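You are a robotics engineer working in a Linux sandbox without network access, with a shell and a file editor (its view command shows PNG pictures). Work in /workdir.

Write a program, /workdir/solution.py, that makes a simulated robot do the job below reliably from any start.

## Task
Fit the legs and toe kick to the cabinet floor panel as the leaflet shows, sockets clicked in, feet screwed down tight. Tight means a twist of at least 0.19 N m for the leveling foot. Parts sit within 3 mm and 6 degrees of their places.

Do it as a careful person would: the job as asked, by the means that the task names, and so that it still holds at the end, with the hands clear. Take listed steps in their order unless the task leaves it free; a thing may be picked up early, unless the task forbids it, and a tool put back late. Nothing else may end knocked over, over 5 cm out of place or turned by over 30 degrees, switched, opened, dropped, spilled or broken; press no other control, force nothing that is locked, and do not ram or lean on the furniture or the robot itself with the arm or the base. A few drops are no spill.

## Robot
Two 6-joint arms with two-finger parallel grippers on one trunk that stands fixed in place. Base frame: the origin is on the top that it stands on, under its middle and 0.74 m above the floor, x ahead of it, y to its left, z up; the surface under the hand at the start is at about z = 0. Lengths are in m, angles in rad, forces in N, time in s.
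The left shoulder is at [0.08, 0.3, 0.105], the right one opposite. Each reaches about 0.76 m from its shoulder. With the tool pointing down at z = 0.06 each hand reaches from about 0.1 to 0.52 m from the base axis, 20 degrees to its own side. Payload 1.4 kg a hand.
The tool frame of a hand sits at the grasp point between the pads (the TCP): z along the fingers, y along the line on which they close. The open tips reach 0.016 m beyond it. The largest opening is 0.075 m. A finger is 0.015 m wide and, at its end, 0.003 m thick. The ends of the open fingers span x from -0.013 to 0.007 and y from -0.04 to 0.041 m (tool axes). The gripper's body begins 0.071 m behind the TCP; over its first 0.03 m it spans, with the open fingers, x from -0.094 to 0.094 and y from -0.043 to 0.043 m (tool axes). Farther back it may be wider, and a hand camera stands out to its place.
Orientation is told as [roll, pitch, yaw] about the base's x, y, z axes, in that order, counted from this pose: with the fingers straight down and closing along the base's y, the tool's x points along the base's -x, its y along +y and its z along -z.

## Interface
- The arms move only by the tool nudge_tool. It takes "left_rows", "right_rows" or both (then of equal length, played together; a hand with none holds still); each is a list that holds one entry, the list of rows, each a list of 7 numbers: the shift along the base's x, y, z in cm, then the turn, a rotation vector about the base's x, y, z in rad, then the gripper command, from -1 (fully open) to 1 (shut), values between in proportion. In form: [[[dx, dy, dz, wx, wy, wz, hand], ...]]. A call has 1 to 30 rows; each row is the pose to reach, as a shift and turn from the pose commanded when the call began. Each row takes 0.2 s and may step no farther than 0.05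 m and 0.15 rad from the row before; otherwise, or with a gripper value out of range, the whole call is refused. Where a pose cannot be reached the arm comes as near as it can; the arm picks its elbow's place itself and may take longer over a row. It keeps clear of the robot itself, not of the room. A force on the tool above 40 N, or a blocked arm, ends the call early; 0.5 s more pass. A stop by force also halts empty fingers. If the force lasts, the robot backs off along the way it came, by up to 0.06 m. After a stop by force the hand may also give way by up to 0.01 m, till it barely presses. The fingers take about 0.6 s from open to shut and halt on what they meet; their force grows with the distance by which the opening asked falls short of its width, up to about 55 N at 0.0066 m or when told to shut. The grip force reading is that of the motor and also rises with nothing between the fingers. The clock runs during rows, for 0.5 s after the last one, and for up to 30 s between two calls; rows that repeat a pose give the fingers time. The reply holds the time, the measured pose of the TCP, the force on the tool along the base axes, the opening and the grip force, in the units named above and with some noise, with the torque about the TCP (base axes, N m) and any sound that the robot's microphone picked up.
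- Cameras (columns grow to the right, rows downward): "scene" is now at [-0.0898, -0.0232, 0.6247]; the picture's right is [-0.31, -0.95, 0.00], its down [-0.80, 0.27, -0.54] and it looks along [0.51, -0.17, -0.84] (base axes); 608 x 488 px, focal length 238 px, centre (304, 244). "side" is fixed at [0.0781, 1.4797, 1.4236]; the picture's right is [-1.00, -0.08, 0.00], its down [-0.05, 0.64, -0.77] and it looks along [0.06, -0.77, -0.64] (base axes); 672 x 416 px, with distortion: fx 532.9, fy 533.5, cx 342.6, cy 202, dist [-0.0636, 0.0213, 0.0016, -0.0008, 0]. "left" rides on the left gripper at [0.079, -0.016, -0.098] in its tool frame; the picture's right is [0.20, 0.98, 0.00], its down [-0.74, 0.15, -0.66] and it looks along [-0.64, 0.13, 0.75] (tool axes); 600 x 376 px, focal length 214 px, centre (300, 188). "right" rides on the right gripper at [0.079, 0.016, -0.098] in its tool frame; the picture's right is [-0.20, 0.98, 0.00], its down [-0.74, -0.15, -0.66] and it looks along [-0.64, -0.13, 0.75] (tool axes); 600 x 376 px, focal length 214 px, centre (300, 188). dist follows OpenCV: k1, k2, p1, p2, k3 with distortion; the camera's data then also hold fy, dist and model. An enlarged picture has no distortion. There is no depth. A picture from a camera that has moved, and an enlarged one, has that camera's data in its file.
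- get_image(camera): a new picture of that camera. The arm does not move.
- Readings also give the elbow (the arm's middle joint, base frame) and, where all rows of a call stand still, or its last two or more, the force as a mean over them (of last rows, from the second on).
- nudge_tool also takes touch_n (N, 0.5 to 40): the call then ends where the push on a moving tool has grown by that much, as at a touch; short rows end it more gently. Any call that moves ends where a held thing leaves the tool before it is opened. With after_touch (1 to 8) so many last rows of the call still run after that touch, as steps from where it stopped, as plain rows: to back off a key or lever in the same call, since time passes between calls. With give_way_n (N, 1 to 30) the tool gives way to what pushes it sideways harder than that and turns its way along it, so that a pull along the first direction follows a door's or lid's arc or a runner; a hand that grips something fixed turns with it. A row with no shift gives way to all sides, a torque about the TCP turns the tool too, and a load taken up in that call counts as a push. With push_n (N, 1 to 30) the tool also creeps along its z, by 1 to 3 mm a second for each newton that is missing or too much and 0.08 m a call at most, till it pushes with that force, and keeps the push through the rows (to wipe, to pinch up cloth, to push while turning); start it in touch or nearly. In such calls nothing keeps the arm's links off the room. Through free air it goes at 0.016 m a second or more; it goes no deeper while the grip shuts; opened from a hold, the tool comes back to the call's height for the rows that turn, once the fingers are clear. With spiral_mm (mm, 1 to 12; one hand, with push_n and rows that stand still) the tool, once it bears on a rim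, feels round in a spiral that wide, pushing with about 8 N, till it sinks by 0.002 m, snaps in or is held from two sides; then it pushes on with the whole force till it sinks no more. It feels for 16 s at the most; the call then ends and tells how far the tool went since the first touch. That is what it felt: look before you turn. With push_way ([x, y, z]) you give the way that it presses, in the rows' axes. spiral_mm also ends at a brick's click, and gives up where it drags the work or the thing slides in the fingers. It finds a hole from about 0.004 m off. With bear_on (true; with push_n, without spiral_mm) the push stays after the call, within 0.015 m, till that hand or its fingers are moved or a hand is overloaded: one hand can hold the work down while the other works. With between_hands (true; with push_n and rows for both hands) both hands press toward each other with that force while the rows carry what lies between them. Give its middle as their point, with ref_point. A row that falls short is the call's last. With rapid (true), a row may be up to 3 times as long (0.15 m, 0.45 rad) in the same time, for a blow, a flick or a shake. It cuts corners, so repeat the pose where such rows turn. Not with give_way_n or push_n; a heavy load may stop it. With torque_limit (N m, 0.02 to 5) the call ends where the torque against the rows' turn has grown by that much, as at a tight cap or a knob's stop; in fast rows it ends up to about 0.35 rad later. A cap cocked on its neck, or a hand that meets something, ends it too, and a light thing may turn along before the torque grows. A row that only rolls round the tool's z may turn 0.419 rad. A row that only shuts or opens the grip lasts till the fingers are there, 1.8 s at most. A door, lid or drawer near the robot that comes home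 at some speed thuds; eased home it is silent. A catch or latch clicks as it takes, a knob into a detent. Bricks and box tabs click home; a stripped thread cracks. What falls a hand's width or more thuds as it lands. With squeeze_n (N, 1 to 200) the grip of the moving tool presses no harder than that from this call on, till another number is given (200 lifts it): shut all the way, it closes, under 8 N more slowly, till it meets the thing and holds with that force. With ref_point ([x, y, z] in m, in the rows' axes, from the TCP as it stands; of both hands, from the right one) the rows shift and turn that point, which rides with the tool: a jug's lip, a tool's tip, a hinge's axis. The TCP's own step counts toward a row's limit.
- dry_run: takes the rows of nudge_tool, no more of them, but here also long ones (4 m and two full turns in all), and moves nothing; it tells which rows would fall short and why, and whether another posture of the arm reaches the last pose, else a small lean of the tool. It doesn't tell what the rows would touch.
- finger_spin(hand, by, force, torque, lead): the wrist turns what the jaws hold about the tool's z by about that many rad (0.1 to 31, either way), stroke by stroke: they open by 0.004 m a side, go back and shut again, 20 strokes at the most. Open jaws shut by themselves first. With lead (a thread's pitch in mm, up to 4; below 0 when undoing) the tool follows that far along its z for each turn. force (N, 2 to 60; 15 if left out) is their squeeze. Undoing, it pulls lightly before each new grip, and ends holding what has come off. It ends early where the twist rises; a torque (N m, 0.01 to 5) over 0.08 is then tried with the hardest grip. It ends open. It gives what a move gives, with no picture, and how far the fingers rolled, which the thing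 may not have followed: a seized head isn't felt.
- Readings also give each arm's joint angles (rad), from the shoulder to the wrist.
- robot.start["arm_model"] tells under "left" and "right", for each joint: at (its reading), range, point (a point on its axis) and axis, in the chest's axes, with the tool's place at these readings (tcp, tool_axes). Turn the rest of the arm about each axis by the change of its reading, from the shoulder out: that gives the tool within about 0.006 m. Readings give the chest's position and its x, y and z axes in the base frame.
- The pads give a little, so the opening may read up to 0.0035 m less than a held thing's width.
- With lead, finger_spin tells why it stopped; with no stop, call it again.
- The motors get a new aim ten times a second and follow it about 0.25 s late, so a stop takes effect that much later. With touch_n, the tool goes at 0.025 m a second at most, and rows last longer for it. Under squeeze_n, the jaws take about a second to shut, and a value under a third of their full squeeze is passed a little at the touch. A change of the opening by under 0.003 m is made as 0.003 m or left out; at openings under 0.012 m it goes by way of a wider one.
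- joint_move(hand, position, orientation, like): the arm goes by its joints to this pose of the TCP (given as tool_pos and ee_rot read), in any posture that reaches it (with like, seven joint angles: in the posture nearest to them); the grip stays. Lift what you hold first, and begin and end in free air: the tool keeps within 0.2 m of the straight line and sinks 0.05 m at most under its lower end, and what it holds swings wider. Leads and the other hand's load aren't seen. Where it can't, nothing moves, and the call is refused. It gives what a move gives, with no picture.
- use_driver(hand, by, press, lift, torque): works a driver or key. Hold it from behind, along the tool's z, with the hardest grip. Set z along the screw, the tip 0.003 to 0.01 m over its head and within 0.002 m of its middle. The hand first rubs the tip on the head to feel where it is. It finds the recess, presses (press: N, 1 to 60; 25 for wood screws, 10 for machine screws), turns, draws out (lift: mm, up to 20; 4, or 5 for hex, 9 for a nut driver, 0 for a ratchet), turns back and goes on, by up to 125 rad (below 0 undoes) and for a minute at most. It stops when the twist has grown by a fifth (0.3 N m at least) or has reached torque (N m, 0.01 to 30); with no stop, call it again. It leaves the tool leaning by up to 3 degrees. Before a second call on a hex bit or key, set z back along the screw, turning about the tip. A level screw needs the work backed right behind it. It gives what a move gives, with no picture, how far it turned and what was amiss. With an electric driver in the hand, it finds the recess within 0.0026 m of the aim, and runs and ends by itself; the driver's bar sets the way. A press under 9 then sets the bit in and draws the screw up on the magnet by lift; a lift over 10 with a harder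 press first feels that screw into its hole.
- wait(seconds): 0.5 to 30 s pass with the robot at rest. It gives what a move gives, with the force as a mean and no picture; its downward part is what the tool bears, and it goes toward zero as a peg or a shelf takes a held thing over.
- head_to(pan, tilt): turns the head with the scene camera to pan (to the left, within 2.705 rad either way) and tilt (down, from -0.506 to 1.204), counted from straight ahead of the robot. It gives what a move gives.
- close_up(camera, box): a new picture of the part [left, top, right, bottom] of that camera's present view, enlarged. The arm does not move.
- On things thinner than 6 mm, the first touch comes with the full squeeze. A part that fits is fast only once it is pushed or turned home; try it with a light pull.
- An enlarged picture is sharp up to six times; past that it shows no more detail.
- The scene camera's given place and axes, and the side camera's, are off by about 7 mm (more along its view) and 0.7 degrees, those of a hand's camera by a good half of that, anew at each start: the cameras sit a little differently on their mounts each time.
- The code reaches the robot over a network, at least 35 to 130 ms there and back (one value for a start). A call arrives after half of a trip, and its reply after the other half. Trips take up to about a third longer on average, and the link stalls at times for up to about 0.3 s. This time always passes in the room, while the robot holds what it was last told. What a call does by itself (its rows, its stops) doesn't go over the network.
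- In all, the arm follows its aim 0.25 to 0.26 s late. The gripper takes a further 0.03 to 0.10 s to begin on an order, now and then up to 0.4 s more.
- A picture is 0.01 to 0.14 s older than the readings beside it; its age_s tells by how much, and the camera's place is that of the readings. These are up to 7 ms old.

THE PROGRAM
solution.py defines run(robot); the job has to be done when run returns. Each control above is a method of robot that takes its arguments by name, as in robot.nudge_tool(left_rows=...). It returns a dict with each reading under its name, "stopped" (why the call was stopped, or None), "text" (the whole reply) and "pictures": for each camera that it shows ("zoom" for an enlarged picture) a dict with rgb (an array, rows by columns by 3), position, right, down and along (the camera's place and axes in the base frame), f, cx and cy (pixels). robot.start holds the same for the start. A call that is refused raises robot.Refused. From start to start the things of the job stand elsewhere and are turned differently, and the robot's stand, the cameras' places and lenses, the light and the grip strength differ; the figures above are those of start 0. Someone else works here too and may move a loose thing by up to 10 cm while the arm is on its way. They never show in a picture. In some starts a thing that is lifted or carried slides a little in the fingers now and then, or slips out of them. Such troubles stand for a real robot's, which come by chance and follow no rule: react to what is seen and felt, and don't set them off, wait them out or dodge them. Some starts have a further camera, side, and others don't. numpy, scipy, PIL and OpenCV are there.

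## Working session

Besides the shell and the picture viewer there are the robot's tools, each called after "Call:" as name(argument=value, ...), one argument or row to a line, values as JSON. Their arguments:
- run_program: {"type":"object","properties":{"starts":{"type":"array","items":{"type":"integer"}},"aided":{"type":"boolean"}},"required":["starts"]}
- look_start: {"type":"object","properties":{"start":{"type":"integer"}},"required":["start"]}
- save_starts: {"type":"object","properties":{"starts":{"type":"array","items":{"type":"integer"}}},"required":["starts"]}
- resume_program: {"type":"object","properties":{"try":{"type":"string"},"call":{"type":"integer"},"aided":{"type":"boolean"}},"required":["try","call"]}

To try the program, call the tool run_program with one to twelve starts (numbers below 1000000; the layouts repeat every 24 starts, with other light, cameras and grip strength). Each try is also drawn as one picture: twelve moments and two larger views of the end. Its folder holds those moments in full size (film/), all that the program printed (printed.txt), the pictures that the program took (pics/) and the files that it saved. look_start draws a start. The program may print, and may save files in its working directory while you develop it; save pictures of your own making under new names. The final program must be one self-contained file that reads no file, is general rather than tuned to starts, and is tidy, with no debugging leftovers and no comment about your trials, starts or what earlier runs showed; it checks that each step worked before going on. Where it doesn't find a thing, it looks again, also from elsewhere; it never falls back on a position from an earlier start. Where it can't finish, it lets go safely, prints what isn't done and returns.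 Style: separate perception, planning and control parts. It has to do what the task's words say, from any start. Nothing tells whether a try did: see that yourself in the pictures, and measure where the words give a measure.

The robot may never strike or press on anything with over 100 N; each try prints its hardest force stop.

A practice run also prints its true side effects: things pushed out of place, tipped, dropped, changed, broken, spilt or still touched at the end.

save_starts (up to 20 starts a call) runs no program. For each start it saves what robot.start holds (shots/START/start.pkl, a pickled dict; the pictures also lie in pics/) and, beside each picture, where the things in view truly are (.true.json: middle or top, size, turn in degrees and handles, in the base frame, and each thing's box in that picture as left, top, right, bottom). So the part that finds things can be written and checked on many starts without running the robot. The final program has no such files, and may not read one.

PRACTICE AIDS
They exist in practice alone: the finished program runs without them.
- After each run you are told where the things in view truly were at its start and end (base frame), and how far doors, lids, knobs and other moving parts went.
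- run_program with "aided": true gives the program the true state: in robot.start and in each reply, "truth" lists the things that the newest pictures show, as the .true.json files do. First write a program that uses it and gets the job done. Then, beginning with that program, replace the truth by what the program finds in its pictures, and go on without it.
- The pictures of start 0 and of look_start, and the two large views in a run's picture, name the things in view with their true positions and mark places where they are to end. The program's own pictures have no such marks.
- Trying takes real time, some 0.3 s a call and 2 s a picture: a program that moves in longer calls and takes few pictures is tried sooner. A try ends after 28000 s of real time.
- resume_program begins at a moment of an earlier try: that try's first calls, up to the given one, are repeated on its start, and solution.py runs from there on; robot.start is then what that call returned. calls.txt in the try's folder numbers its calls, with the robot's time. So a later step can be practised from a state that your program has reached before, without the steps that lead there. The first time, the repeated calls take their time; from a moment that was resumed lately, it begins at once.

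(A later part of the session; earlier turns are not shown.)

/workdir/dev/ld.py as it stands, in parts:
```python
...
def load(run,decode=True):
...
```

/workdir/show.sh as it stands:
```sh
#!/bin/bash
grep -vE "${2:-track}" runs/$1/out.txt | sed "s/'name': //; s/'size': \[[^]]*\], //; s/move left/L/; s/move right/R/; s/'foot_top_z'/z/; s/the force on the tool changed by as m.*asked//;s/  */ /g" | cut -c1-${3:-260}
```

```bash
cd /workdir/dev && cat ld.py v.py; python - <<'E'
from ld import load
L=load('035_start5')
for n,name,kw,d,dt in L[7:11]:
    print(n,name,d['text'][:1500]); print()
E
```

```text
import pickle, cv2, numpy as np, glob
np.set_printoptions(precision=4,suppress=True,linewidth=160)
def load(run,decode=True):
    out=[]; f=open(glob.glob(f'/workdir/runs/{run}/log.pkl')[0],'rb')
    while True:
        try: e=pickle.load(f)
        except Exception: break
        if decode:
            for p in e[3]['pictures'].values(): p['rgb']=cv2.imdecode(p['rgb'],1)
        out.append(e)
    return out
def mont(ims,cols,out='/workdir/pics/a.png',scale=1,labels=None):
    ims=[cv2.resize(i,None,fx=scale,fy=scale,interpolation=cv2.INTER_AREA if scale<1 else cv2.INTER_CUBIC) for i in ims]
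    ims=[i if i.ndim==3 else np.dstack([i]*3) for i in ims]
    h=max(i.shape[0] for i in ims); w=max(i.shape[1] for i in ims)
    W=np.zeros((h*((len(ims)+cols-1)//cols),w*cols,3),np.uint8)
    for j,i in enumerate(ims):
        W[j//cols*h:j//cols*h+i.shape[0],j%cols*w:j%cols*w+i.shape[1]]=i
        if labels: cv2.putText(W,str(labels[j]),(j%cols*w+3,j//cols*h+14),0,0.5,(255,255,0),1)
    cv2.imwrite(out,W[...,::-1])
import sys; from ld import *
L=load(sys.argv[1]); ns=[int(a) for a in sys.argv[3:]]
P=[(e[0],list(e[3]['pictures'].values())[0]['rgb']) for e in L if e[1] in('get_image','close_up') and (not ns or e[0] in ns)]
c=int(sys.argv[2]); mont([p[1] for p in P],c,scale=min(1,2.7/c),labels=[p[0] for p in P])
7 nudge_tool t: 13.9
left_tool_pos: [0.2142, 0.2971, 0.171]
left_ee_rot: [0.204, -0.091, -1.22]
left_contact_force: [0.8, -1.8, 2.4]
left_ft_torque: [-0.07, -0.02, 0.03]
left_width: 0.0749
left_gripper_force: 0.0
left_joint angles: [0.305, -0.543, 0.0, 2.039, 1.431, 1.623, -0.911]
left_elbow: [-0.0511, 0.3351, 0.3309]
right_tool_pos: [0.2545, -0.1054, 0.171]
right_ee_rot: [-0.063, -0.067, 1.651]
right_contact_force: [-4.3, -6.0, -5.6]
right_ft_torque: [0.11, -0.03, -0.09]
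right_width: 0.0749
right_gripper_force: 0.1
right_joint angles: [0.895, 0.058, 0.0, 1.576, 1.415, 1.571, -0.754]
right_elbow: [0.0821, -0.2731, 0.369]
right joints allow a turn about the tool's z of: [2.967, -1.222]
chest position: [-0.0, -0.0002, 0.1052]
chest axes: [[1.0, 0.0, 0.0], [0.0, 1.0, 0.0], [0.0, 0.0, 1.0]]
head pan, tilt: [-0.311, 0.948]

8 get_image taken

9 nudge_tool t: 17.1
left_tool_pos: [0.2689, 0.0831, 0.1738]
left_ee_rot: [-0.017, -0.175, -0.663]
left_contact_force: [-3.0, 8.4, -5.4]
left_ft_torque: [0.02, 0.01, -0.03]
left_width: 0.0749
left_gripper_force: 0.1
left_joint angles: [0.789, 0.134, 0.0, 1.471, 1.361, 1.576, 0.124]
left_elbow: [0.099, 0.261, 0.367]
left hand out of reach, approached as far as the arm can: row 8 (row 8: the arm would meet the other arm; short by 0.024 m and 0.052 rad)
right_tool_pos: [0.2542, -0.1067, 0.1713]
right_ee_rot: [-0.057, -0.061, 1.653]
right_contact_force: [-2.8, -3.1, -2.3]
right_ft_torque: [0.07, -0.02, -0.06]
right_width: 0.0749
right_gripper_force: 0.1
right_joint angles: [0.894, 0.059, 0.0, 1.573, 1.426, 1.571, -0.757]
right_elbow: [0.0821, -0.272, 0.3691]
left joints allow a turn about the tool's z of: [0.0, -1.92]
the left forearm leant on something, up to 5 N
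chest position: [-0.0, -0.0002, 0.1052]
chest axes: [[1.0, 0.0, 0.0], [0.0, 1.0, 0.0], [0.0, 0.0, 1.0]]
head pan, tilt: [-0.311, 0.948]
```

View /workdir/runs/035_start5/film.png

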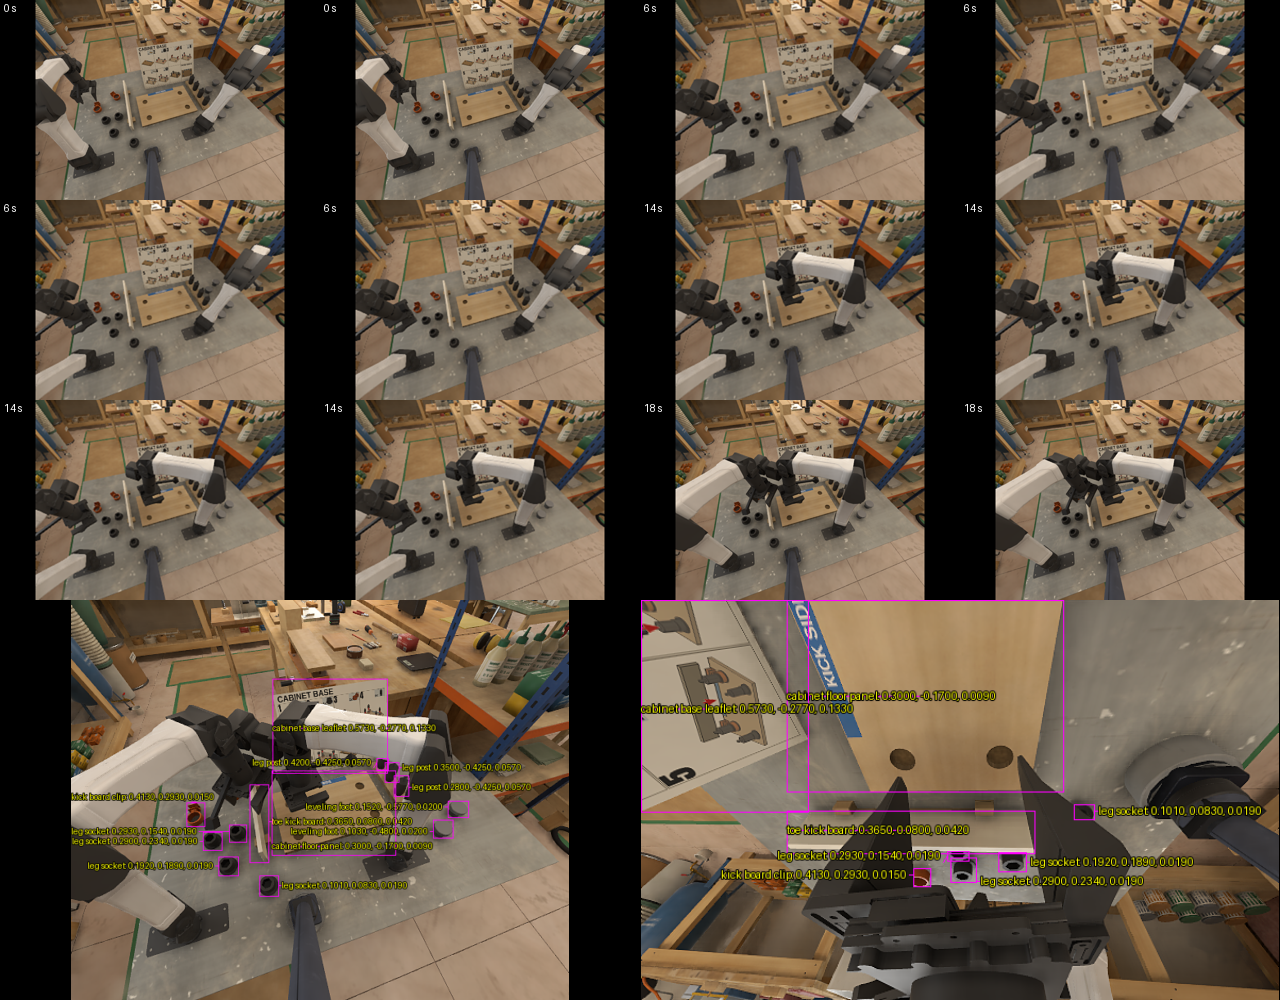

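```bash
cd /workdir && grep -n -B6 -A6 "ANCHOR" runs/035_start0/out.txt | grep -v track | cut -c1-330 | head -60; ./show.sh 035_start0 'try|mount|track| move |checkpoint|missing|FOUND|turned| at ' 170 | head -120
```

```text
43-[24 46s]     try leg socket q 0.40 n 39 s 8.6 d 0.41 [27  8  0] None err [-157.2 -132.     0. ] yaw 6.2 tilt 0/0.2
44-[24 46s]     try kick board clip q 0.51 n 54 s 0.1 d 0.46 [-19  52   0] [0.02 0.94 0.03] err [-383.1  -83.     0.1] yaw -7.0 tilt 0/0.0
45-[24 47s]     try leg post q 0.53 n 12 s 1.8 d 0.48 [-45  59   5] [0.02 0.94 0.03] err [-254.5  484.4    0.3] yaw 0.0 tilt 0/0.1
46-[24 47s]     try leveling foot q 0.54 n 36 s 1.2 d 0.43 [ 5 25  2] [0.02 0.94 0.03] err [-94.2 467.3   1.6] yaw -0.9 tilt 0/0.3
47-[24 48s] missing ['toe kick board', 'leaflet', 'leg socket', 'leg socket', 'leg socket', 'leg socket', 'kick board clip', 'kick board clip', 'leg post', 'leg post', 'leg post', 'leg post', 'leveling foot', 'leveling foot', 'leveling foot', 'leveling foot']
48-[25 53s]   move right t 39.8 tool [ 221.6 -101.8  182.3] lead [ -6  15 -10 -27   4 -17] F [-4.8, -1.4, -1.9] T [0.13, -0.28, 0.31] w 0.0749  
49:[26 54s]   move right t 40.6 tool [ 221.7 -102.6  182.5] lead [ 1  1  0 -3 -2  7] F [-0.4, -0.6, -1.0] T [0.04, -0.08, 0.0] w 0.0749 ANCHOR 
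50-[27 55s]   move right t 41.7 tool [ 245.4 -156.6  181.6] lead [261  69 -36 -39  79  53] F [1.6, 4.0, 3.5] T [0.01, -0.08, -0.11] w 0.0749  
51-[28 57s]   move right t 43.0 tool [ 292.5 -264.2  187.9] lead [432 -36  45  -4 -82 -50] F [-3.4, -0.1, -3.1] T [0.1, -0.04, -0.03] w 0.0749  
53-[29 58s]     try toe kick board q 0.54 n 260 s 6.6 d 0.55 [ 718 -213    4] None err [ 352.5 -292.1    0.5] yaw 15.8 tilt 0/0.9
54-[29 59s]     try toe kick board q 0.54 n 260 s 6.3 d 0.55 [ 718 -213    5] None err [ 352.6 -292.1    0.6] yaw 15.8 tilt 0/0.9
55-[29 59s]     try toe kick board q 0.54 n 260 s 0.8 d 0.52 [ 649 -153    5] None err [ 284.3 -232.9    0.8] yaw -78.2 tilt 0/0.1
--
331-[109 290s] pick miss [-0.11  0.53  3.1   0.03  1.02 -1.51] [-0.37  0.58  5.37 -0.12  0.95  0.15]
332-[110 293s]   move left t 200.6 tool [141.4 214.5  41.2] lead [  1  16  15 -33  -2  -1] F [0.1, 0.2, 1.1] T [0.15, -0.1, -0.06] w 0.0642  STOP row 13 (left hand): the force on the tool passed its limit at 40 stops so far: 1, the hardest at 40 N
333-[110 293s] SETBACK stopped in row 13 (left hand): the force on the tool passed its limit at 40 N (the readings are from after the stop); the commanded pose is now the measured one 
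334-[111 294s]   move left t 201.6 tool [139.5 214.3  56. ] lead [ -2  35  31 -72   2  -2] F [-0.5, 1.6, -2.4] T [0.02, -0.09, -0.04] w 0.0642   stops so far: 1, the hardest at 40 N
335-[111 294s] checkpoint 111 []
336-[113 295s] CARRY right leg socket [ 0.1   0.13 -0.  ] [ 0.36 -0.3   0.01] True 6.598487021896808 [  0.   0. -20.]
337:[114 296s]   move left t 202.9 tool [139.5 214.3  55.7] lead [ 0 -1 -1  1  0  0] F [-0.2, -0.1, -0.9] T [-0.01, 0.02, 0.0] w 0.0642 ANCHOR  stops so far: 1, the hardest at 40 N
338-[115 297s]   move left t 204.6 tool [233.4 295.5 108.9] lead [ 465  168  271  -20 -145   20] F [-1.1, -2.3, -4.4] T [0.0, -0.07, -0.03] w 0.0642   stops so far: 1, the hardest at 40 N
339-[116 299s]   move left t 206.4 tool [190.  452.3 195.4] lead [ 653  147  261  -10 -104  496] F [1.3, -2.1, -3.2] T [0.0, -0.08, 0.08] w 0.0642   stops so far: 1, the hardest at 40 N
340-[117 300s]   move right t 207.9 tool [ 309.4 -401.2  206.3] lead [-467 -202  162  111 -119 -235] F [-6.2, 0.4, -4.5] T [0.08, 0.03, 0.1] w 0.0638   stops so far: 1, the hardest at 40 N
341-[118 302s]   move right t 209.3 tool [ 353.8 -285.5  197.9] lead [-351 -170  142  -96   22 -271] F [-1.2, -1.5, -0.9] T [0.0, -0.04, 0.1] w 0.0638   stops so far: 1, the hardest at 40 N
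342-[119 303s]   move right t 211.3 tool [276.1 -44.5 165.4] lead [-702 -154   43   -7   45 -485] F [-2.7, -3.7, -2.4] T [-0.04, 0.01, 0.12] w 0.0638   stops so far: 1, the hardest at 40 N
343-[120 305s]   move right t 213.5 tool [ 97.  138.   87.6] lead [-604 -454  337  -83   49 -572] F [-2.4, -11.6, -3.9] T [0.06, -0.05, 0.08] w 0.0638   stops so far: 1, the hardest at 40 N
--
1271-[554 1405s] pick miss [-3.25  0.57 -4.02 -5.96 27.04  5.52] [-4.26  1.05  5.26  4.18 21.76 11.87]
1272-[555 1409s]   move right t 938.8 tool [ 408.4 -168.4   88. ] lead [  -4  -13   35 -116    6    8] F [-0.7, 0.3, 3.3] T [-0.27, 0.24, -0.11] w 0.0118   stops so far: 1, the hardest at 40 N
1273-[555 1409s] gripped 0.0118 0.012
1274-[556 1416s]   move right t 940.3 tool [ 408.  -169.6  112.3] lead [  -4  -35  166 -261   -4   12] F [0.6, 0.8, -5.3] T [0.12, -0.04, -0.02] w 0.0118   stops so far: 1, the hardest at 40 N
1275-[556 1416s] SETBACK joint 4 at its end (1 is at the shoulder) 
1276-[556 1416s] checkpoint 556 []
1277:[557 1419s]   move right t 941.2 tool [ 408.5 -170.7  111.4] lead [ -1   0   0   2 -10  -1] F [0.7, -0.1, -1.9] T [0.1, 0.07, 0.02] w 0.0118 ANCHOR  stops so far: 1, the hardest at 40 N
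1278-[558 1421s]   move right t 942.0 tool [ 402.1 -171.5  117.1] lead [   2  125 -158  143   -5   -3] F [7.9, -0.4, 0.1] T [0.01, 0.03, 0.04] w 0.0118   stops so far: 1, the hardest at 40 N
1283-[561 1431s]   move right t 945.9 tool [ 402.6 -172.5  109.4] lead [ 28 -11 -77  86  46  16] F [-1.4, -0.5, -1.8] T [0.05, 0.13, 0.04] w 0.0118   stops so far: 1, the hardest at 40 N
--
1737-[816 2298s]    at [  7.49 -24.78 -21.93 -61.85 -37.8   -5.82]
1738-[817 2301s]   move right t 1333.9 tool [ 403.  -190.1  118.1] lead [  -5   25   99 -113  -74  -10] F [-2.9, 0.4, -5.8] T [0.19, -0.08, 0.04] w 0.0118   stops so far: 2, the hardest at 40 N
1739:[818 2302s]   move right t 1334.7 tool [ 403.  -190.1  117.5] lead [ 0 -1  0  0 -1  2] F [1.4, -0.2, -0.4] T [0.19, 0.03, 0.02] w 0.0118 ANCHOR  stops so far: 2, the hardest at 40 N
[22 41s] calibrated [True, True, True, True, True, True]
[37 124s] spin kick board clip 12 [0.82 0. ]
[43 155s] spin kick board clip 8 [0.86 0. ]
[47 170s] CARRY left leg socket [ 0.27 0.15 -0. ] [ 0.36 -0.03 0.01] True 2.8751043775834755 [ -7.85 -7.85 -89.75]
[51 176s] spin leg socket 21 
[54 184s] pick miss [ 1.14 -0.9 0.32 -1.5 -1.46 -2.11] [ 0.03 -0.09 4.53 -2.52 -2.8 -2.18]
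[55 186s] gripped 0.0384 0.04
[71 231s] pushed 28 [ 0.16 -1.08 -0.98 -4.09 1.03 -2.23] heard: snap
[74 234s] FITTED leg socket [ 0.13 -0.3 -0.53 3.93 3.17 4.52]
[74 235s] CARRY right leg socket [ 0.18 0.14 -0. ] [ 0.36 -0.3 0.01] True 4.289509876806728 [ 13.95 -16.63 79.13]
[83 251s] MOVED toe kick board 0.4 [ 0.83 8.62 0.29 0.81 3.53 -0.61]
[84 253s] SETBACK the leg socket is not where it was 
[85 255s] REFUSED left [0.14 0.21 0.04] [ 0.6 -0.52 2.55 1.04 1.56 0.72]
[86 256s] REFUSED left [0.14 0.21 0.04] [ 0.39 -0.16 2.45 1.1 1.39 0.48]
[87 258s] REFUSED left [0.14 0.21 0.04] [ 0.41 -0.38 2.53 1.07 1.45 0.7 ]
[88 260s] REFUSED left [0.14 0.21 0.04] [ 0.78 -0.67 2.6 1.04 1.7 0.89]
[89 262s] REFUSED left [0.14 0.21 0.04] [ 0.47 -0.34 2.5 1.06 1.46 0.58]
[90 263s] REFUSED left [0.14 0.21 0.04] [0.42 0.07 2.35 1.16 1.38 0.31]
[91 265s] REFUSED left [0.14 0.21 0.04] [ 0.47 -0.12 2.42 1.11 1.42 0.38]
[92 267s] REFUSED left [0.14 0.21 0.04] [ 0.31 -0.2 2.48 1.09 1.37 0.57]
[95 269s] CARRY left leg socket [ 0.14 0.21 -0. ] [ 0.12 -0.04 0. ] False 12.914718983792497 [-5.24 29.69 19.54]
[102 280s] MOVED toe kick board 0.21 [-0.94 -9.38 -0.04 -1.33 -5.37 1.22]
[103 283s] spin leg socket 9 
[109 290s] pick miss [-0.11 0.53 3.1 0.03 1.02 -1.51] [-0.37 0.58 5.37 -0.12 0.95 0.15]
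[113 295s] CARRY right leg socket [ 0.1 0.13 -0. ] [ 0.36 -0.3 0.01] True 6.598487021896808 [ 0. 0. -20.]
[122 307s] spin leg socket -3 
[126 311s] MOVED leg socket 0.72 [ 2.5 0.32 0.22 0.6 1.14 -17.27]
[126 311s] MOVED leg socket 0.69 [ 3.87 0.9 0.02 0.1 -0.08 -11.05]
[126 311s] MOVED leg socket 0.64 [ 4.58 1.57 0.25 1.24 -0.07 0.47]
[127 314s] pick miss [ -0.46 -0.62 -2.37 -12.55 3.8 6.44] [ 1.11 1.12 -0.07 -12.14 4.53 6.75]
[128 317s] pick miss [-0.15 -1.43 -0.5 -6.36 -1.99 0.99] [ 1. 0.12 -0.42 -15.32 3.53 7.24]
[129 319s] gripped 0.0384 0.04
[145 369s] pushed 28 [ 0.41 0.09 -1.5 -5.69 16.4 3.4 ] heard: snap
[148 373s] FITTED leg socket [ 0.21 0.09 -0.6 7.25 6.55 3.15]
[148 373s] CARRY left leg socket [0.25 0.3 0. ] [ 0.22 -0.04 0.01] True 3.185918194996775 [ 0. 0. 50.]
[152 379s] spin leg socket 9 
[155 385s] pick miss [ 0.86 0.27 -0.23 -0.43 -0.84 -0.21] [ 0.77 -0.01 3.54 -0.67 -2.47 -0.66]
[156 387s] gripped 0.0391 0.04
[173 436s] pushed 28 [ 0.73 1.31 -0.25 1.58 0.99 1.86] heard: snap
[176 439s] FITTED leg socket [ 0.25 -0.05 -0.25 -0.91 3. 1.22]
[177 441s] REFUSED left [0.14 0.21 0.04] [ 0.52 -0.57 2.58 1.07 1.56 0.96]
[178 442s] REFUSED left [0.14 0.21 0.04] [ 0.35 -0.42 2.55 1.08 1.44 0.78]
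[181 444s] CARRY left leg socket [0.14 0.22 0. ] [ 0.1 -0.08 0. ] False 11.459942937427495 [ 0. 30. 0.]
[186 450s] spin leg socket 0 
[192 456s] pick miss [-0.1 0.45 -0.41 0.25 1.39 3.65] [ 0.52 -0.42 3.04 -3.12 -0.21 1.09]
[193 459s] gripped 0.0391 0.04
[205 500s] CARRY right leg socket [ 0.1 -0.08 0. ] [ 0.23 -0.31 0.01] True 3.5068721814484447 [ 2.62 -9.77 29.92]
[208 507s] MOVED leg socket 0.68 [ 1.68 5.57 -0.08 -5.5 9.77 -26.47]
[208 507s] MOVED toe kick board 0.41 [ 1.5 9.24 0.38 1.14 -0.16 -3.47]
[209 508s] spin leg socket 0 
[214 514s] pick miss [ 0.28 0.28 0.47 9.39 -9.19 -0.05] [ 2.03 0.64 3.92 0.52 -7.7 5.26]
[215 516s] gripped 0.0391 0.04
[233 575s] pushed 28 [ 0.75 -0.62 -0.03 -11.4 4.68 4. ] heard: snap
[236 578s] FITTED leg socket [ 0.46 0.06 -0.56 -0.41 7.45 -3.37]
[236 579s] CARRY left kick board clip [ 0.4 0.28 -0. ] [ 0.35 -0.04 0.02] True 7.264189490068107 [ -2.62 -9.77 -29.92]
[239 583s] MOVED toe kick board 0.79 [ 0.1 -8.97 -0.33 2.18 1.81 -4.61]
[240 584s] spin kick board clip 0.0 [0.71 0. ]
[243 591s] pick miss [ 0.52 0.29 1.28 6.28 -4.75 0.06] [ 0.79 -0.38 5.94 -0.74 -6.57 1.77]
[244 593s] gripped 0.0475 0.049
[260 638s] pushed 12 [ 1.14 1.62 0.14 -1.88 -5.41 3.83] 
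[265 644s] spin kick board clip 0.0 [0.72 0. ]
[265 644s] FITTED kick board clip [-0.31 0.58 -0.87 -7.6 20.28 -0.87]
[265 646s] CARRY left kick board clip [ 0.36 0.13 -0. ] [ 0.1 -0.08 0. ] False 20.48166110797582 [ -33.87 -15.79 -126.41]
[270 654s] spin kick board clip 0.0 [0.84 0. ]
[273 660s] pick miss [ 0.76 0.66 1.97 -6.18 -11.42 6.25] [ 0.22 -0.46 5.02 -3.31 -6. 1.15]
[274 661s] gripped 0.0608 0.049
[274 661s] SETBACK the fingers missed the kick board clip 
[276 665s] CARRY left kick board clip [ 0.36 0.13 -0. ] [ 0.1 -0.08 0. ] False 20.61429629314762 [ -33.87 -15.79 -126.41]
[279 668s] spin kick board clip 0.0 [0.85 0. ]
[284 679s] pick miss [ -0.32 -10.45 13.07 -59.52 -1.49 -4.65] [ -0.23 -8.19 13.24 -29.93 -4.34 -2.15]
[285 681s] pick miss [ 1.86 -7.62 11.75 -67.36 -7. -7.55] [ 1.07 -13.53 16. -52.36 -7.84 -5.93]
[286 684s] pick miss [ 0.58 12.44 -5.82 41.88 -2.18 7.82] [ 1.47 -5.53 11.93 -31.42 -8.93 -2.02]
[287 686s] gripped 0.0312 0.049
[287 686s] SETBACK the fingers missed the kick board clip 
[289 690s] CARRY left kick board clip [ 0.36 0.14 -0. ] [ 0.1 -0.08 0. ] False 17.568075269751816 [ 0. 0. 30.]
[291 692s] MOVED kick board clip 0.24 [-20.9 -11.06 -0.16 -1.01 -0.37 -39.49]
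[292 694s] spin kick board clip 36 [0.85 0. ]
[297 701s] pick miss [ 0.46 2.26 -3.3 18.69 3.04 2.89] [ 0.69 -1.28 5.2 -8.59 -5.35 0.31]
[298 703s] pick miss [ 1.07 0.83 -0.51 6.32 -2.72 -1.62] [ 1.44 -0.7 4.84 -5.43 -6.71 -0.5 ]
[299 705s] gripped 0.046 0.049
[304 721s] MOVED leg socket 0.17 [-0.84 -4.91 -0.83 1.05 23.05 3.44]
[309 731s] CARRY right kick board clip [ 0.1 -0.08 0. ] [ 0.36 -0.31 0.02] True 7.325226247385993 [ 2.62 -9.77 29.92]
[315 740s] MOVED kick board clip 0.56 [ 1.98 2.43 -0.26 0.87 -2.06 206.16]
[316 741s] spin kick board clip 0.0 [0.71 0. ]
[319 747s] pick miss [ 0.95 -0.24 1.51 3.99 -5.86 -1.05] [ 3.42 1.43 4.37 -3.33 -9.1 5.87]
[320 749s] gripped 0.046 0.049
[324 757s] MOVED leg socket 0.59 [ 0.44 -0.11 -1.08 -16.69 7.02 4.87]
[335 792s] pushed 12 [ 0.64 1.23 -0.05 -7.92 5.67 1.84] 
[340 798s] spin kick board clip 0.0 [0.76 0. ]
[340 798s] FITTED kick board clip [ 0.33 0.53 -0.9 -2.25 24.5 5.48]
[340 798s] CARRY right leg post [ 0.43 -0.43 0. ] [ 0.35 -0.04 0.02] True 2.0321781689641116 [ -7.85 -29.31 -29.31]
[347 809s] pick miss [ 0.34 -1.07 3.66 -3.86 0.05 -8.62] [ 2.21 -0.02 5.32 -10.22 -2.09 0.69]
[348 812s] pick miss [ 0.51 -0.12 2.18 -4.96 -4.15 -2.84] [ 2.57 -0.1 6.85 -12.7 -4.17 -0.72]
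[349 815s] pick miss [ 0.08 0.54 0.7 -1.16 1.54 2.84] [ 2.62 0.27 7.33 -13.28 -3.39 0.7 ]
[350 817s] gripped 0.0346 0.036
[353 821s] spin leg post 3 
[367 867s] pushed 12 [ 1.24 0.17 1.05 -3.69 -0.41 -2.32] 
[370 871s] FITTED leg post [ 0.31 -0.24 0.15 -10.88 -7.68 1.38]
[370 872s] CARRY right leg post [ 0.36 -0.43 0. ] [ 0.36 -0.31 0.02] True 2.1406673369774145 [ -3.49 -19.8 -19.8 ]
[378 885s] pick miss [ 2.2 1.1 4.73 -3.77 -11.29 4.44] [ 3.31 0.62 4.73 -11.67 -3.21 1.13]
[379 888s] pick miss [-0.08 -0.38 1.81 -4.35 -2.41 1.06] [ 3.25 0.35 6. -13.84 -4.41 1.66]
[380 890s] gripped 0.035 0.036
[383 895s] spin leg post 0 
[383 895s] MOVED leg post 0.44 [ 0.41 -0.22 2.97 -24.47 -47.91 17.81]
[397 936s] pushed 12 [-0.24 -0.14 2.33 -8.71 5.48 0.82] 
[400 941s] FITTED leg post [ -0.16 0.44 -0.28 1.22 -11.9 0.43]
[400 941s] CARRY right leg post [ 0.29 -0.43 0. ] [ 0.23 -0.04 0.02] True 1.9076230626518929 [ -5.24 -19.54 -29.69]
[407 954s] pick miss [ 1.9 -0.72 3.74 -4.93 -13.79 2.94] [ 2.64 0.48 3.08 -12.59 3.22 3.62]
[408 956s] pick miss [ 0.11 -0.75 2.03 0.27 -4.18 -1.24] [ 2.71 -0.04 4.5 -12.45 1.13 3. ]
[409 959s] pick miss [ 0.06 -0.59 0.72 -2.12 -1.51 -2.58] [ 2.75 -0.46 5. -13.51 0.38 1.71]
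[410 961s] gripped 0.0346 0.036
[413 967s] spin leg post 3 
[413 967s] MOVED leg post 0.41 [ 0.16 0.09 3.11 -25.89 -43.53 -18.31]
[421 992s] MOVED kick board clip 0.55 [ 1.94 -2.01 -0.18 26.49 18.4 -25.41]
[428 1018s] pushed 12 [ 1.12 0.51 2.18 -2.55 -0.82 3.35] 
[431 1022s] FITTED leg post [ 0.12 -0.24 -0.06 -1.92 -14.17 3.58]
[431 1022s] CARRY right leg post [ 0.22 -0.43 0. ] [ 0.23 -0.31 0.02] True 4.737282959037774 [ -2.62 -9.77 -29.92]
[439 1036s] pick miss [ 0.9 -1.22 2.33 -0.87 -3.52 -0.37] [ 2.57 -0.67 3.75 -14.76 0.97 2.62]
[440 1039s] pick miss [-0.17 0.71 0.27 3.4 -0.48 2.98] [ 2.45 -0.17 3.94 -13.06 0.73 4.11]
[441 1040s] gripped 0.0346 0.036
```

```bash
cd /workdir/dev && python - <<'E'
from ld import load
L=load('035_start0',False)
for n,name,kw,d,dt in L[108:112]:
    print(n,name,[l for l in d['text'].split('\n') if not l.startswith(('right','chest','head','truth'))]); print()
import collections,re
for r in ['035_start0','035_start2','035_start4','035_start9','035_start11']:
    C=collections.Counter()
    for n,name,kw,d,dt in load(r,False):
        for l in d['text'].split('\n'):
            if not l.startswith(('left_','right_','chest','head','t:','truth','taken','left joints allow','right joints allow','stops so far')) and name=='nudge_tool':
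                C[re.sub(r'[\d.]+','#',l)[:150]]+=1
    print(r,C)
E
```

```text
108 get_image ['taken']

109 nudge_tool ['t: 197.2', 'left_tool_pos: [0.1401, 0.2173, 0.0345]', 'left_ee_rot: [-0.049, 0.48, 0.248]', 'left_contact_force: [-0.7, -1.7, 8.3]', 'left_ft_torque: [0.51, -0.72, -0.09]', 'left_width: 0.0642', 'left_gripper_force: 0.1', 'left_joint angles: [0.239, -0.019, 0.0, 2.416, 1.154, 1.309, 0.445]', 'left_elbow: [0.074, 0.2961, 0.369]', "left joints allow a turn about the tool's z of: [0.524, -0.698]"]

110 nudge_tool ['t: 200.6', 'left_tool_pos: [0.1405, 0.2168, 0.0349]', 'left_ee_rot: [-0.047, 0.479, 0.251]', 'left_contact_force: [0.1, 0.2, 1.1]', 'left_ft_torque: [0.15, -0.1, -0.06]', 'left_width: 0.0642', 'left_gripper_force: 0.0', 'left_joint angles: [0.243, -0.019, 0.0, 2.414, 1.155, 1.307, 0.452]', 'left_elbow: [0.074, 0.2961, 0.369]', "left joints allow a turn about the tool's z of: [0.524, -0.524]", 'stops so far: 1, the hardest at 40 N', 'stopped in row 13 (left hand): the force on the tool passed its limit at 40 N (the readings are from after the stop); the commanded pose is now the measured one']

111 nudge_tool ['t: 201.6', 'left_tool_pos: [0.1387, 0.2167, 0.0496]', 'left_ee_rot: [-0.044, 0.485, 0.253]', 'left_contact_force: [-0.5, 1.6, -2.4]', 'left_ft_torque: [0.02, -0.09, -0.04]', 'left_width: 0.0642', 'left_gripper_force: 0.0', 'left_joint angles: [0.244, -0.052, 0.0, 2.381, 1.227, 1.307, 0.452]', 'left_elbow: [0.066, 0.2991, 0.369]', "left joints allow a turn about the tool's z of: [0.524, -0.524]", 'stops so far: 1, the hardest at 40 N']

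035_start0 Counter({'heard: snap': 4, 'right hand out of reach, approached as far as the arm can: row # (row #: the arm would meet the other arm; short by # m and # rad)': 1, 'stopped in row # (left hand): the force on the tool passed its limit at # N (the readings are from after the stop); the commanded pose is now the meas': 1, 'right hand out of reach, approached as far as the arm can: row # (row #: joint # at its end (# is at the shoulder); short by # m and # rad)': 1, 'stopped in row # (right hand): the force on the tool passed its limit at # N (the readings are from after the stop); the commanded pose is now the mea': 1})
035_start2 Counter({'heard: snap': 4})
035_start4 Counter({'heard: snap': 4, 'left hand out of reach, approached as far as the arm can: row # (row #: the arm would meet the other arm; short by # m and # rad)': 1, "right hand out of reach, approached as far as the arm can: row # (row #: the arm would meet the robot's body; short by # m and # rad)": 1})
035_start9 Counter({'heard: snap': 4, 'right hand out of reach, approached as far as the arm can: row # (row #: the arm would meet the other arm; short by # m and # rad)': 1})
035_start11 Counter({'heard: snap': 4, 'the right forearm leant on something, up to # N': 1, 'the left forearm leant on something, up to # N': 1})
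```

```bash
cd /workdir/dev && python v.py 035_start0 3 102 103 106 108 269 270 272 278 279 && ls ../runs/035_start0/film | head -20
```

```text
00_0s.png
01_40s.png
02_110s.png
03_158s.png
04_249s.png
05_348s.png
06_533s.png
07_733s.png
08_909s.png
09_1065s.png
10_1314s.png
11_1470s.png
```

View /workdir/pics/a.png

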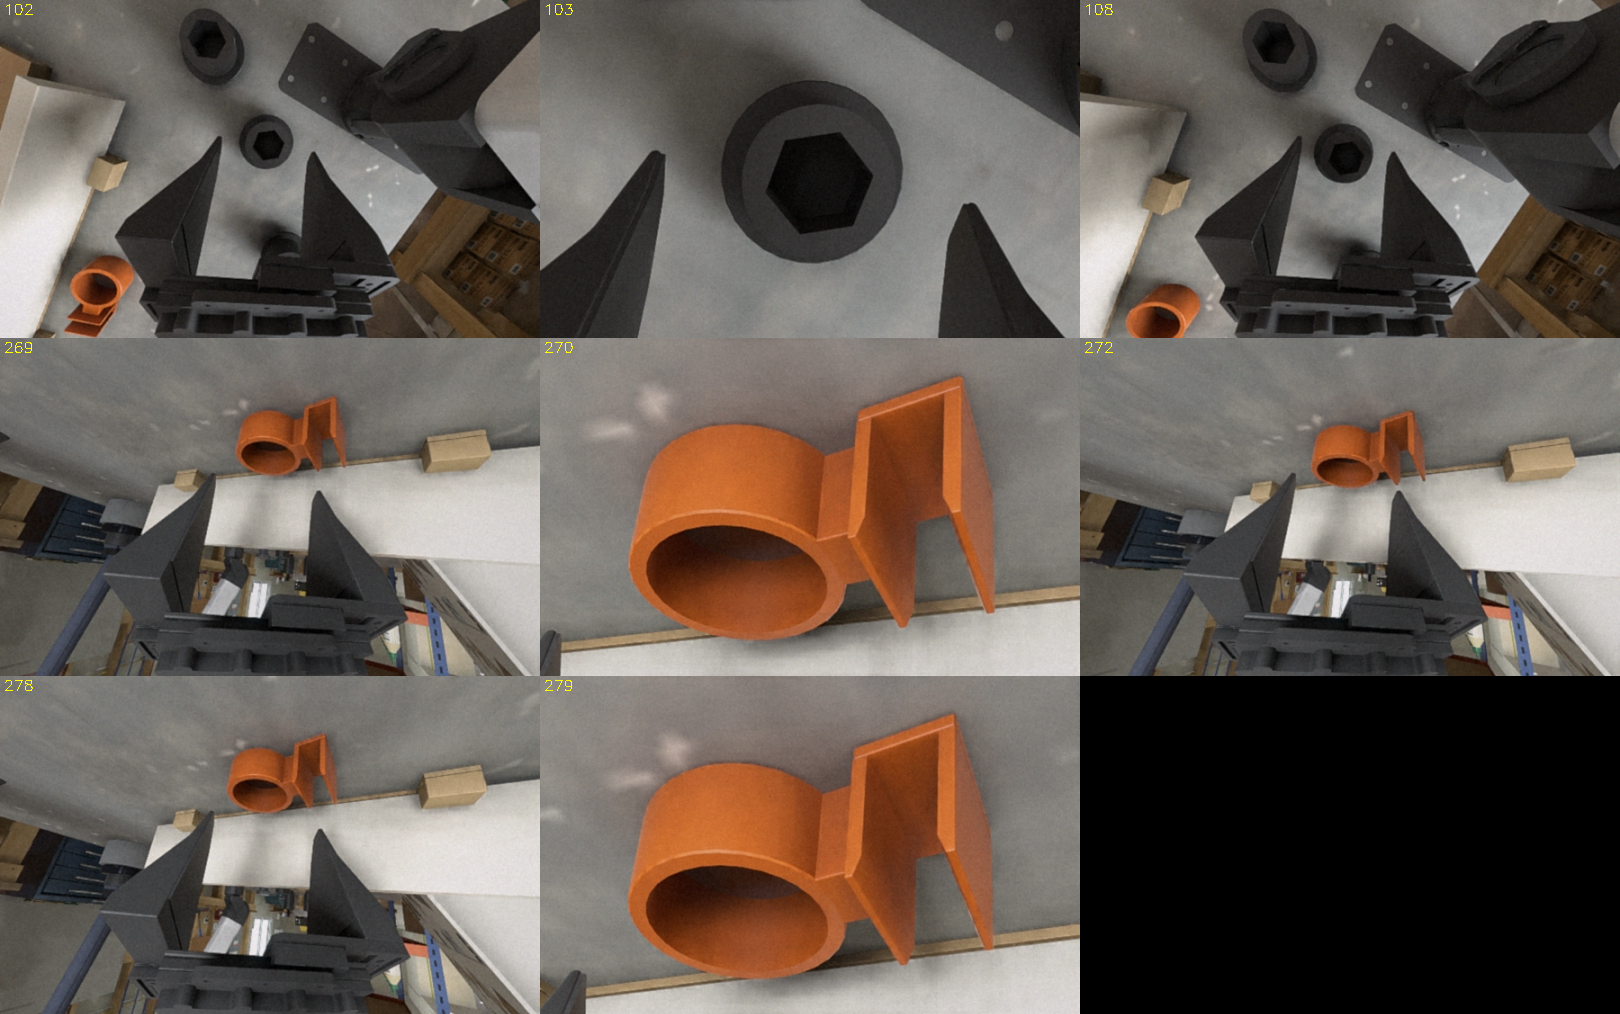

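```bash
cd /workdir && awk -F'[][ ]' '$2>=460 && $2<=530' runs/035_start0/out.txt | grep -E "kick board q|CARRY|pushed|FITTED| at |MOVED|SETBACK|gripped" | grep -v "clip q" | cut -c1-170 | head -70
```

```text
[460 1093s] FITTED leg post [-0.21  0.12 -0.56 -3.82 -4.01  0.95]
[460 1093s] CARRY right toe kick board [0.36 0.08 0.  ] [ 0.4  -0.17  0.03] True 7.553858068167669 [-23.51 -23.51 -87.75]
[461 1095s]   move right t 771.3 tool [ 370.9 -193.9  228.5] lead [-376 -349  555  117 -114 -218] F [-5.6, -3.8, -5.8] T [0.07, 0.05, 0.1] w 0.0357   stops so far: 1, the
[462 1098s]   move right t 773.9 tool [358.7  76.2 109.7] lead [-616 -639  449   67 -208 -160] F [2.0, 1.9, 2.3] T [-0.04, 0.11, 0.02] w 0.0357   stops so far: 1, the har
[463 1098s]     track toe kick board q 0.67 n 198 s 1.5 d 0.20 [362  80   5] True err [-2.8 -0.   0.6] yaw 1.4 tilt 0/0.2
[464 1099s]     track toe kick board q 0.67 n 198 s 0.5 d 0.20 [362  80   4] True err [-2.7 -0.   0.4] yaw 1.3 tilt 0/0.2
[465 1102s]   move right t 777.5 tool [358.2  78.3  79.8] lead [  -2    3 -117  110  -12   -2] F [4.8, 7.2, 1.7] T [-0.06, 0.07, -0.01] w 0.0357   stops so far: 1, the ha
[466 1102s]     track toe kick board q 0.63 n 211 s 3.1 d 0.18 [362  80   5] True err [-2.6 -0.4  0.8] yaw 1.3 tilt 0/0.3
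[467 1105s]   move right t 781.1 tool [355.4  78.9  57.4] lead [  0 -18 -71  69  -2   1] F [4.4, 7.3, 0.3] T [-0.03, 0.03, -0.02] w 0.0357   stops so far: 1, the hardest 
[468 1107s]   move right t 784.3 tool [356.6  80.6  68. ] lead [  2 -26  56 -48  -4  11] F [1.2, 2.2, 1.7] T [-0.04, 0.03, 0.02] w 0.0357   stops so far: 1, the hardest a
[469 1109s]   move right t 787.5 tool [356.5  79.5  62.4] lead [ -1 -22  11 -11 -13  -1] F [3.0, 5.3, 1.3] T [-0.09, 0.02, 0.0] w 0.0357   stops so far: 1, the hardest at
[470 1111s]   move right t 788.7 tool [356.5  79.5  62.4] lead [ -2 -22  25 -23 -13   3] F [0.2, -1.0, -0.6] T [-0.03, -0.05, 0.03] w 0.0118   stops so far: 1, the hardes
[470 1111s] gripped 0.0118 0.012
[471 1113s]   move right t 789.9 tool [354.2  77.  104.3] lead [  -1  -46  238 -237  -10    4] F [-5.6, -8.0, -6.4] T [0.1, -0.02, 0.01] w 0.0118   stops so far: 1, the h
[472 1143s]   move right t 805.0 tool [321.6  76.8 199.8] lead [ 11 206   0 -16 262 402] F [-2.4, -3.4, -6.8] T [0.06, -0.01, 0.01] w 0.0118   stops so far: 1, the hardes
[473 1146s]   move right t 807.8 tool [ 390.9 -119.2  191.4] lead [ 348  301 -506    8  111 1731] F [0.3, 1.2, -1.1] T [0.02, 0.04, -0.05] w 0.0118   stops so far: 1, the
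[474 1148s]   move right t 809.2 tool [ 401.7 -171.   153.9] lead [ 290 -125   26 -114  379  -31] F [-2.1, -0.2, -1.4] T [-0.04, 0.03, 0.0] w 0.0118   stops so far: 1, th
[475 1149s]   move right t 810.2 tool [ 401.  -178.2  130.1] lead [ 71 -50 -30 -23 119  88] F [0.6, 1.0, -0.3] T [-0.1, 0.04, -0.07] w 0.0118   stops so far: 1, the harde
[476 1150s]     track toe kick board q 0.80 n 87 s 0.9 d 0.17 [ 400 -173   72] True err [ 1.3  1.1 -1.2] yaw 2.1 tilt 2/0.5
[476 1150s]    MOVED leg post 0.46 [ -2.61   9.82  -3.93 -12.27  16.88  -1.22]
[477 1152s]     track toe kick board q 0.79 n 87 s 0.0 d 0.17 [ 401 -173   72] True err [ 1.7  1.1 -1.1] yaw 2.0 tilt 2/0.5
[478 1156s]   move right t 814.6 tool [ 397.2 -176.8  112.7] lead [  1  17 -86  74   3  -6] F [4.2, -0.7, -0.1] T [-0.03, 0.11, 0.04] w 0.0118   stops so far: 1, the hard
[479 1160s]   move right t 817.9 tool [ 398.7 -175.9  115.7] lead [ -3 -15   5  -6 -15  -1] F [5.8, 0.3, -0.6] T [-0.03, 0.12, 0.0] w 0.0118   stops so far: 1, the hardes
[480 1161s]     track toe kick board q 0.74 n 87 s 1.5 d 0.17 [ 398 -170   58] True err [ 0.9  1.4 -1.4] yaw 2.2 tilt 1/0.4
[481 1162s]     track toe kick board q 0.75 n 87 s 0.3 d 0.17 [ 398 -170   57] True err [ 1.1  2.  -0.5] yaw 2.2 tilt 1/0.4
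[482 1166s]   move right t 822.1 tool [ 398.6 -175.9  110.1] lead [ -2  -6 -39  31 -13  -1] F [3.8, -0.1, -0.4] T [0.0, 0.1, 0.01] w 0.0118   stops so far: 1, the hardest
[483 1169s]   move right t 823.5 tool [ 398.3 -181.1  103. ] lead [ -2 -17 -18   2 -44   4] F [-1.7, 0.5, 0.1] T [-0.24, 0.07, 0.03] w 0.0118   stops so far: 1, the harde
[483 1169s]    at [ -1.16  -7.35  -8.09 -33.03   4.68  -1.76]
[483 1169s]    at [ -1.16  -7.35  -8.09 -33.03   4.68  -1.76]
[484 1174s]   move right t 825.4 tool [ 398.7 -182.1   96.6] lead [ 13  33 -47  48  20  10] F [3.9, 1.8, 11.9] T [-0.54, 0.05, 0.07] w 0.0118   stops so far: 1, the harde
[485 1181s]   move right t 827.6 tool [ 398.6 -182.9   96.7] lead [ -6  38  33 -28   7 -10] F [-1.7, 0.8, 16.8] T [-0.22, 0.03, 0.17] w 0.0118   stops so far: 1, the hard
[486 1185s]   move right t 828.8 tool [ 398.  -181.8   96.5] lead [ -6  76  47 -32  61 -18] F [1.8, 0.4, 10.3] T [-0.51, 0.01, 0.11] w 0.0118   stops so far: 1, the harde
[487 1188s]   move right t 829.7 tool [ 397.9 -181.7   96.5] lead [ -6  41  19 -16  11 -10] F [3.4, 0.6, 8.1] T [-0.48, -0.01, 0.04] w 0.0118   stops so far: 1, the harde
[487 1188s]    pushed 12 [  0.21  -6.05  12.64  -0.4  -25.3   -1.26] 
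[488 1189s]    MOVED toe kick board 0.42 [ -0.27  -4.94   1.03 -91.67   1.91  -6.73]
[488 1189s]     track toe kick board q 0.82 n 90 s 0.7 d 0.16 [ 399 -181   40] True err [ 1.6  0.8 -0.3] yaw 2.0 tilt 6/5.4
[489 1193s]     track toe kick board q 0.83 n 90 s 0.1 d 0.16 [ 399 -181   40] True err [ 1.8  0.6 -0.3] yaw 2.0 tilt 6/5.3
[489 1193s]    at [ -0.92 -11.23 -12.9  -90.96 -22.26  -5.65]
[490 1198s]   move right t 832.2 tool [ 396.4 -181.6  113.6] lead [ -6  27  81 -93  -5  -4] F [-3.7, -0.5, -5.8] T [0.08, -0.04, 0.0] w 0.0118   stops so far: 1, the hard
[491 1199s]     track toe kick board q 0.79 n 92 s 0.9 d 0.16 [ 397 -180   57] True err [ 1.9  2.1 -0.6] yaw 2.3 tilt 6/5.3
[492 1201s]     track toe kick board q 0.80 n 91 s 0.3 d 0.17 [ 397 -180   56] True err [ 2.1  2.  -0.7] yaw 2.3 tilt 6/5.4
[493 1208s]   move right t 836.4 tool [ 399.5 -176.5  120.4] lead [ 28 -16  -2   9  95  17] F [2.0, 1.3, 1.2] T [-0.05, 0.17, -0.02] w 0.0118   stops so far: 1, the harde
[494 1212s]   move right t 839.6 tool [ 399.1 -176.7  117. ] lead [  2  -6 -11   4 -12  -1] F [2.4, -0.1, 0.0] T [-0.04, 0.1, -0.04] w 0.0118   stops so far: 1, the harde
[495 1213s]     track toe kick board q 0.78 n 91 s 2.1 d 0.16 [ 399 -171   61] True err [ 2.4  1.3 -0.2] yaw 1.7 tilt 1/0.4
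[495 1213s]    MOVED leg socket 0.43 [-3.86  5.66 -3.03 19.65 -9.4  -9.55]
[496 1214s]     track toe kick board q 0.78 n 91 s 0.7 d 0.16 [ 399 -171   61] True err [ 2.6  1.  -0.4] yaw 1.6 tilt 1/0.3
[497 1218s]   move right t 843.8 tool [ 399.  -174.4  109.3] lead [ -2   1 -37  34 -11   6] F [2.3, -0.3, -0.5] T [-0.05, 0.12, 0.03] w 0.0118   stops so far: 1, the hard
[498 1222s]   move right t 845.3 tool [ 400.3 -181.3   97.4] lead [  2 -21  -7   2 -55   2] F [1.1, -0.5, 0.2] T [0.0, 0.16, 0.0] w 0.0118   stops so far: 1, the hardest 
[498 1222s]    at [  1.08  -8.48 -12.25 -42.56   5.33  -3.59]
[498 1222s]    at [  1.08  -8.48 -12.25 -42.56   5.33  -3.59]
[499 1228s]   move right t 847.1 tool [ 399.5 -184.9   80.2] lead [ 24  10 -77  77  29  24] F [3.8, -0.5, 4.5] T [-0.01, 0.15, 0.12] w 0.0118   stops so far: 1, the harde
[500 1234s]   move right t 849.3 tool [ 400.6 -186.9   79.5] lead [ 2 17  1  4 12  0] F [1.8, -0.7, 9.5] T [0.06, 0.13, 0.15] w 0.0118   stops so far: 1, the hardest at 4
[501 1237s]   move right t 850.5 tool [ 399.8 -184.5   80.1] lead [ -2  51  23  -9  78 -11] F [-1.5, -0.7, 1.0] T [-0.03, 0.07, 0.07] w 0.0118   stops so far: 1, the hard
[502 1240s]   move right t 851.5 tool [ 399.8 -184.4   80.3] lead [-1 15 -3  7 15 -1] F [-2.3, -0.3, -2.4] T [0.05, 0.0, 0.0] w 0.0118   stops so far: 1, the hardest at 4
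[502 1240s]    pushed 12 [ 1.19 -9.53 -2.18 -5.85 -5.71  1.94] 
[503 1242s]   move right t 852.7 tool [ 400.8 -184.2   80.3] lead [  0   1 -10  14  -5   1] F [0.0, -0.7, 0.7] T [-0.05, -0.04, -0.03] w 0.0357   stops so far: 1, the har
[504 1243s]   move right t 854.1 tool [ 400.7 -184.6  120.8] lead [   2    9  141 -151   -5   -1] F [-0.7, 0.4, -4.0] T [0.0, -0.1, -0.01] w 0.0357   stops so far: 1, the
[505 1244s]    MOVED toe kick board 0.55 [-0.59 -2.63 -3.98  3.88 68.22  3.68]
[505 1244s]     track toe kick board q 0.68 n 209 s 9.9 d 0.20 [ 399 -172   22] True err [ 1.5  7.9 -2.2] yaw 1.5 tilt 3/3.7
[505 1244s] FITTED toe kick board [-0.23 -2.66 -3.71  4.84 67.76  2.75]
[505 1244s] SETBACK the toe kick board doesn't sit in its place 
[506 1245s]   move right t 855.4 tool [ 400.2 -184.6  122.5] lead [  1  -6 -14  12  -1  -5] F [-0.5, 0.7, -2.3] T [-0.01, -0.09, 0.06] w 0.0357   stops so far: 1, the har
[506 1245s] CARRY right toe kick board [ 0.4  -0.17  0.02] [ 0.4  -0.17  0.03] True 12.351659248525598 [-23.51  23.51  87.75]
[507 1247s]   move right t 857.1 tool [ 386.6 -179.4  142.4] lead [  15   31  -20   85   -2 -705] F [-1.9, 0.0, -2.0] T [0.01, 0.02, 0.08] w 0.0357   stops so far: 1, the
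[508 1250s]   move right t 861.5 tool [ 405.8 -170.   134.4] lead [  107  -157    19  -150   -68 -2239] F [-2.3, 1.0, 1.0] T [0.05, -0.11, 0.09] w 0.0357   stops so far: 
[509 1251s]     track toe kick board q 0.65 n 159 s 2.8 d 0.25 [ 399 -171   22] True err [ 1.2  9.2 -1.6] yaw 1.2 tilt 3/3.8
[509 1251s]    MOVED leg post 0.48 [  0.16  -1.15  -0.88  32.67 -35.5    0.02]
[510 1252s]     track toe kick board q 0.65 n 160 s 1.5 d 0.25 [ 399 -173   23] True err [ 1.2  6.6 -1.1] yaw 1.3 tilt 3/3.6
[511 1254s]   move right t 865.1 tool [ 405.9 -170.8  115.9] lead [ -1 -15 -35  54  11   9] F [0.8, 0.6, 1.2] T [-0.04, 0.06, -0.02] w 0.0357   stops so far: 1, the harde
[512 1255s]     track toe kick board q 0.76 n 146 s 2.5 d 0.23 [ 399 -173   23] True err [ 1.2  6.8 -1.2] yaw 1.3 tilt 3/3.4
```

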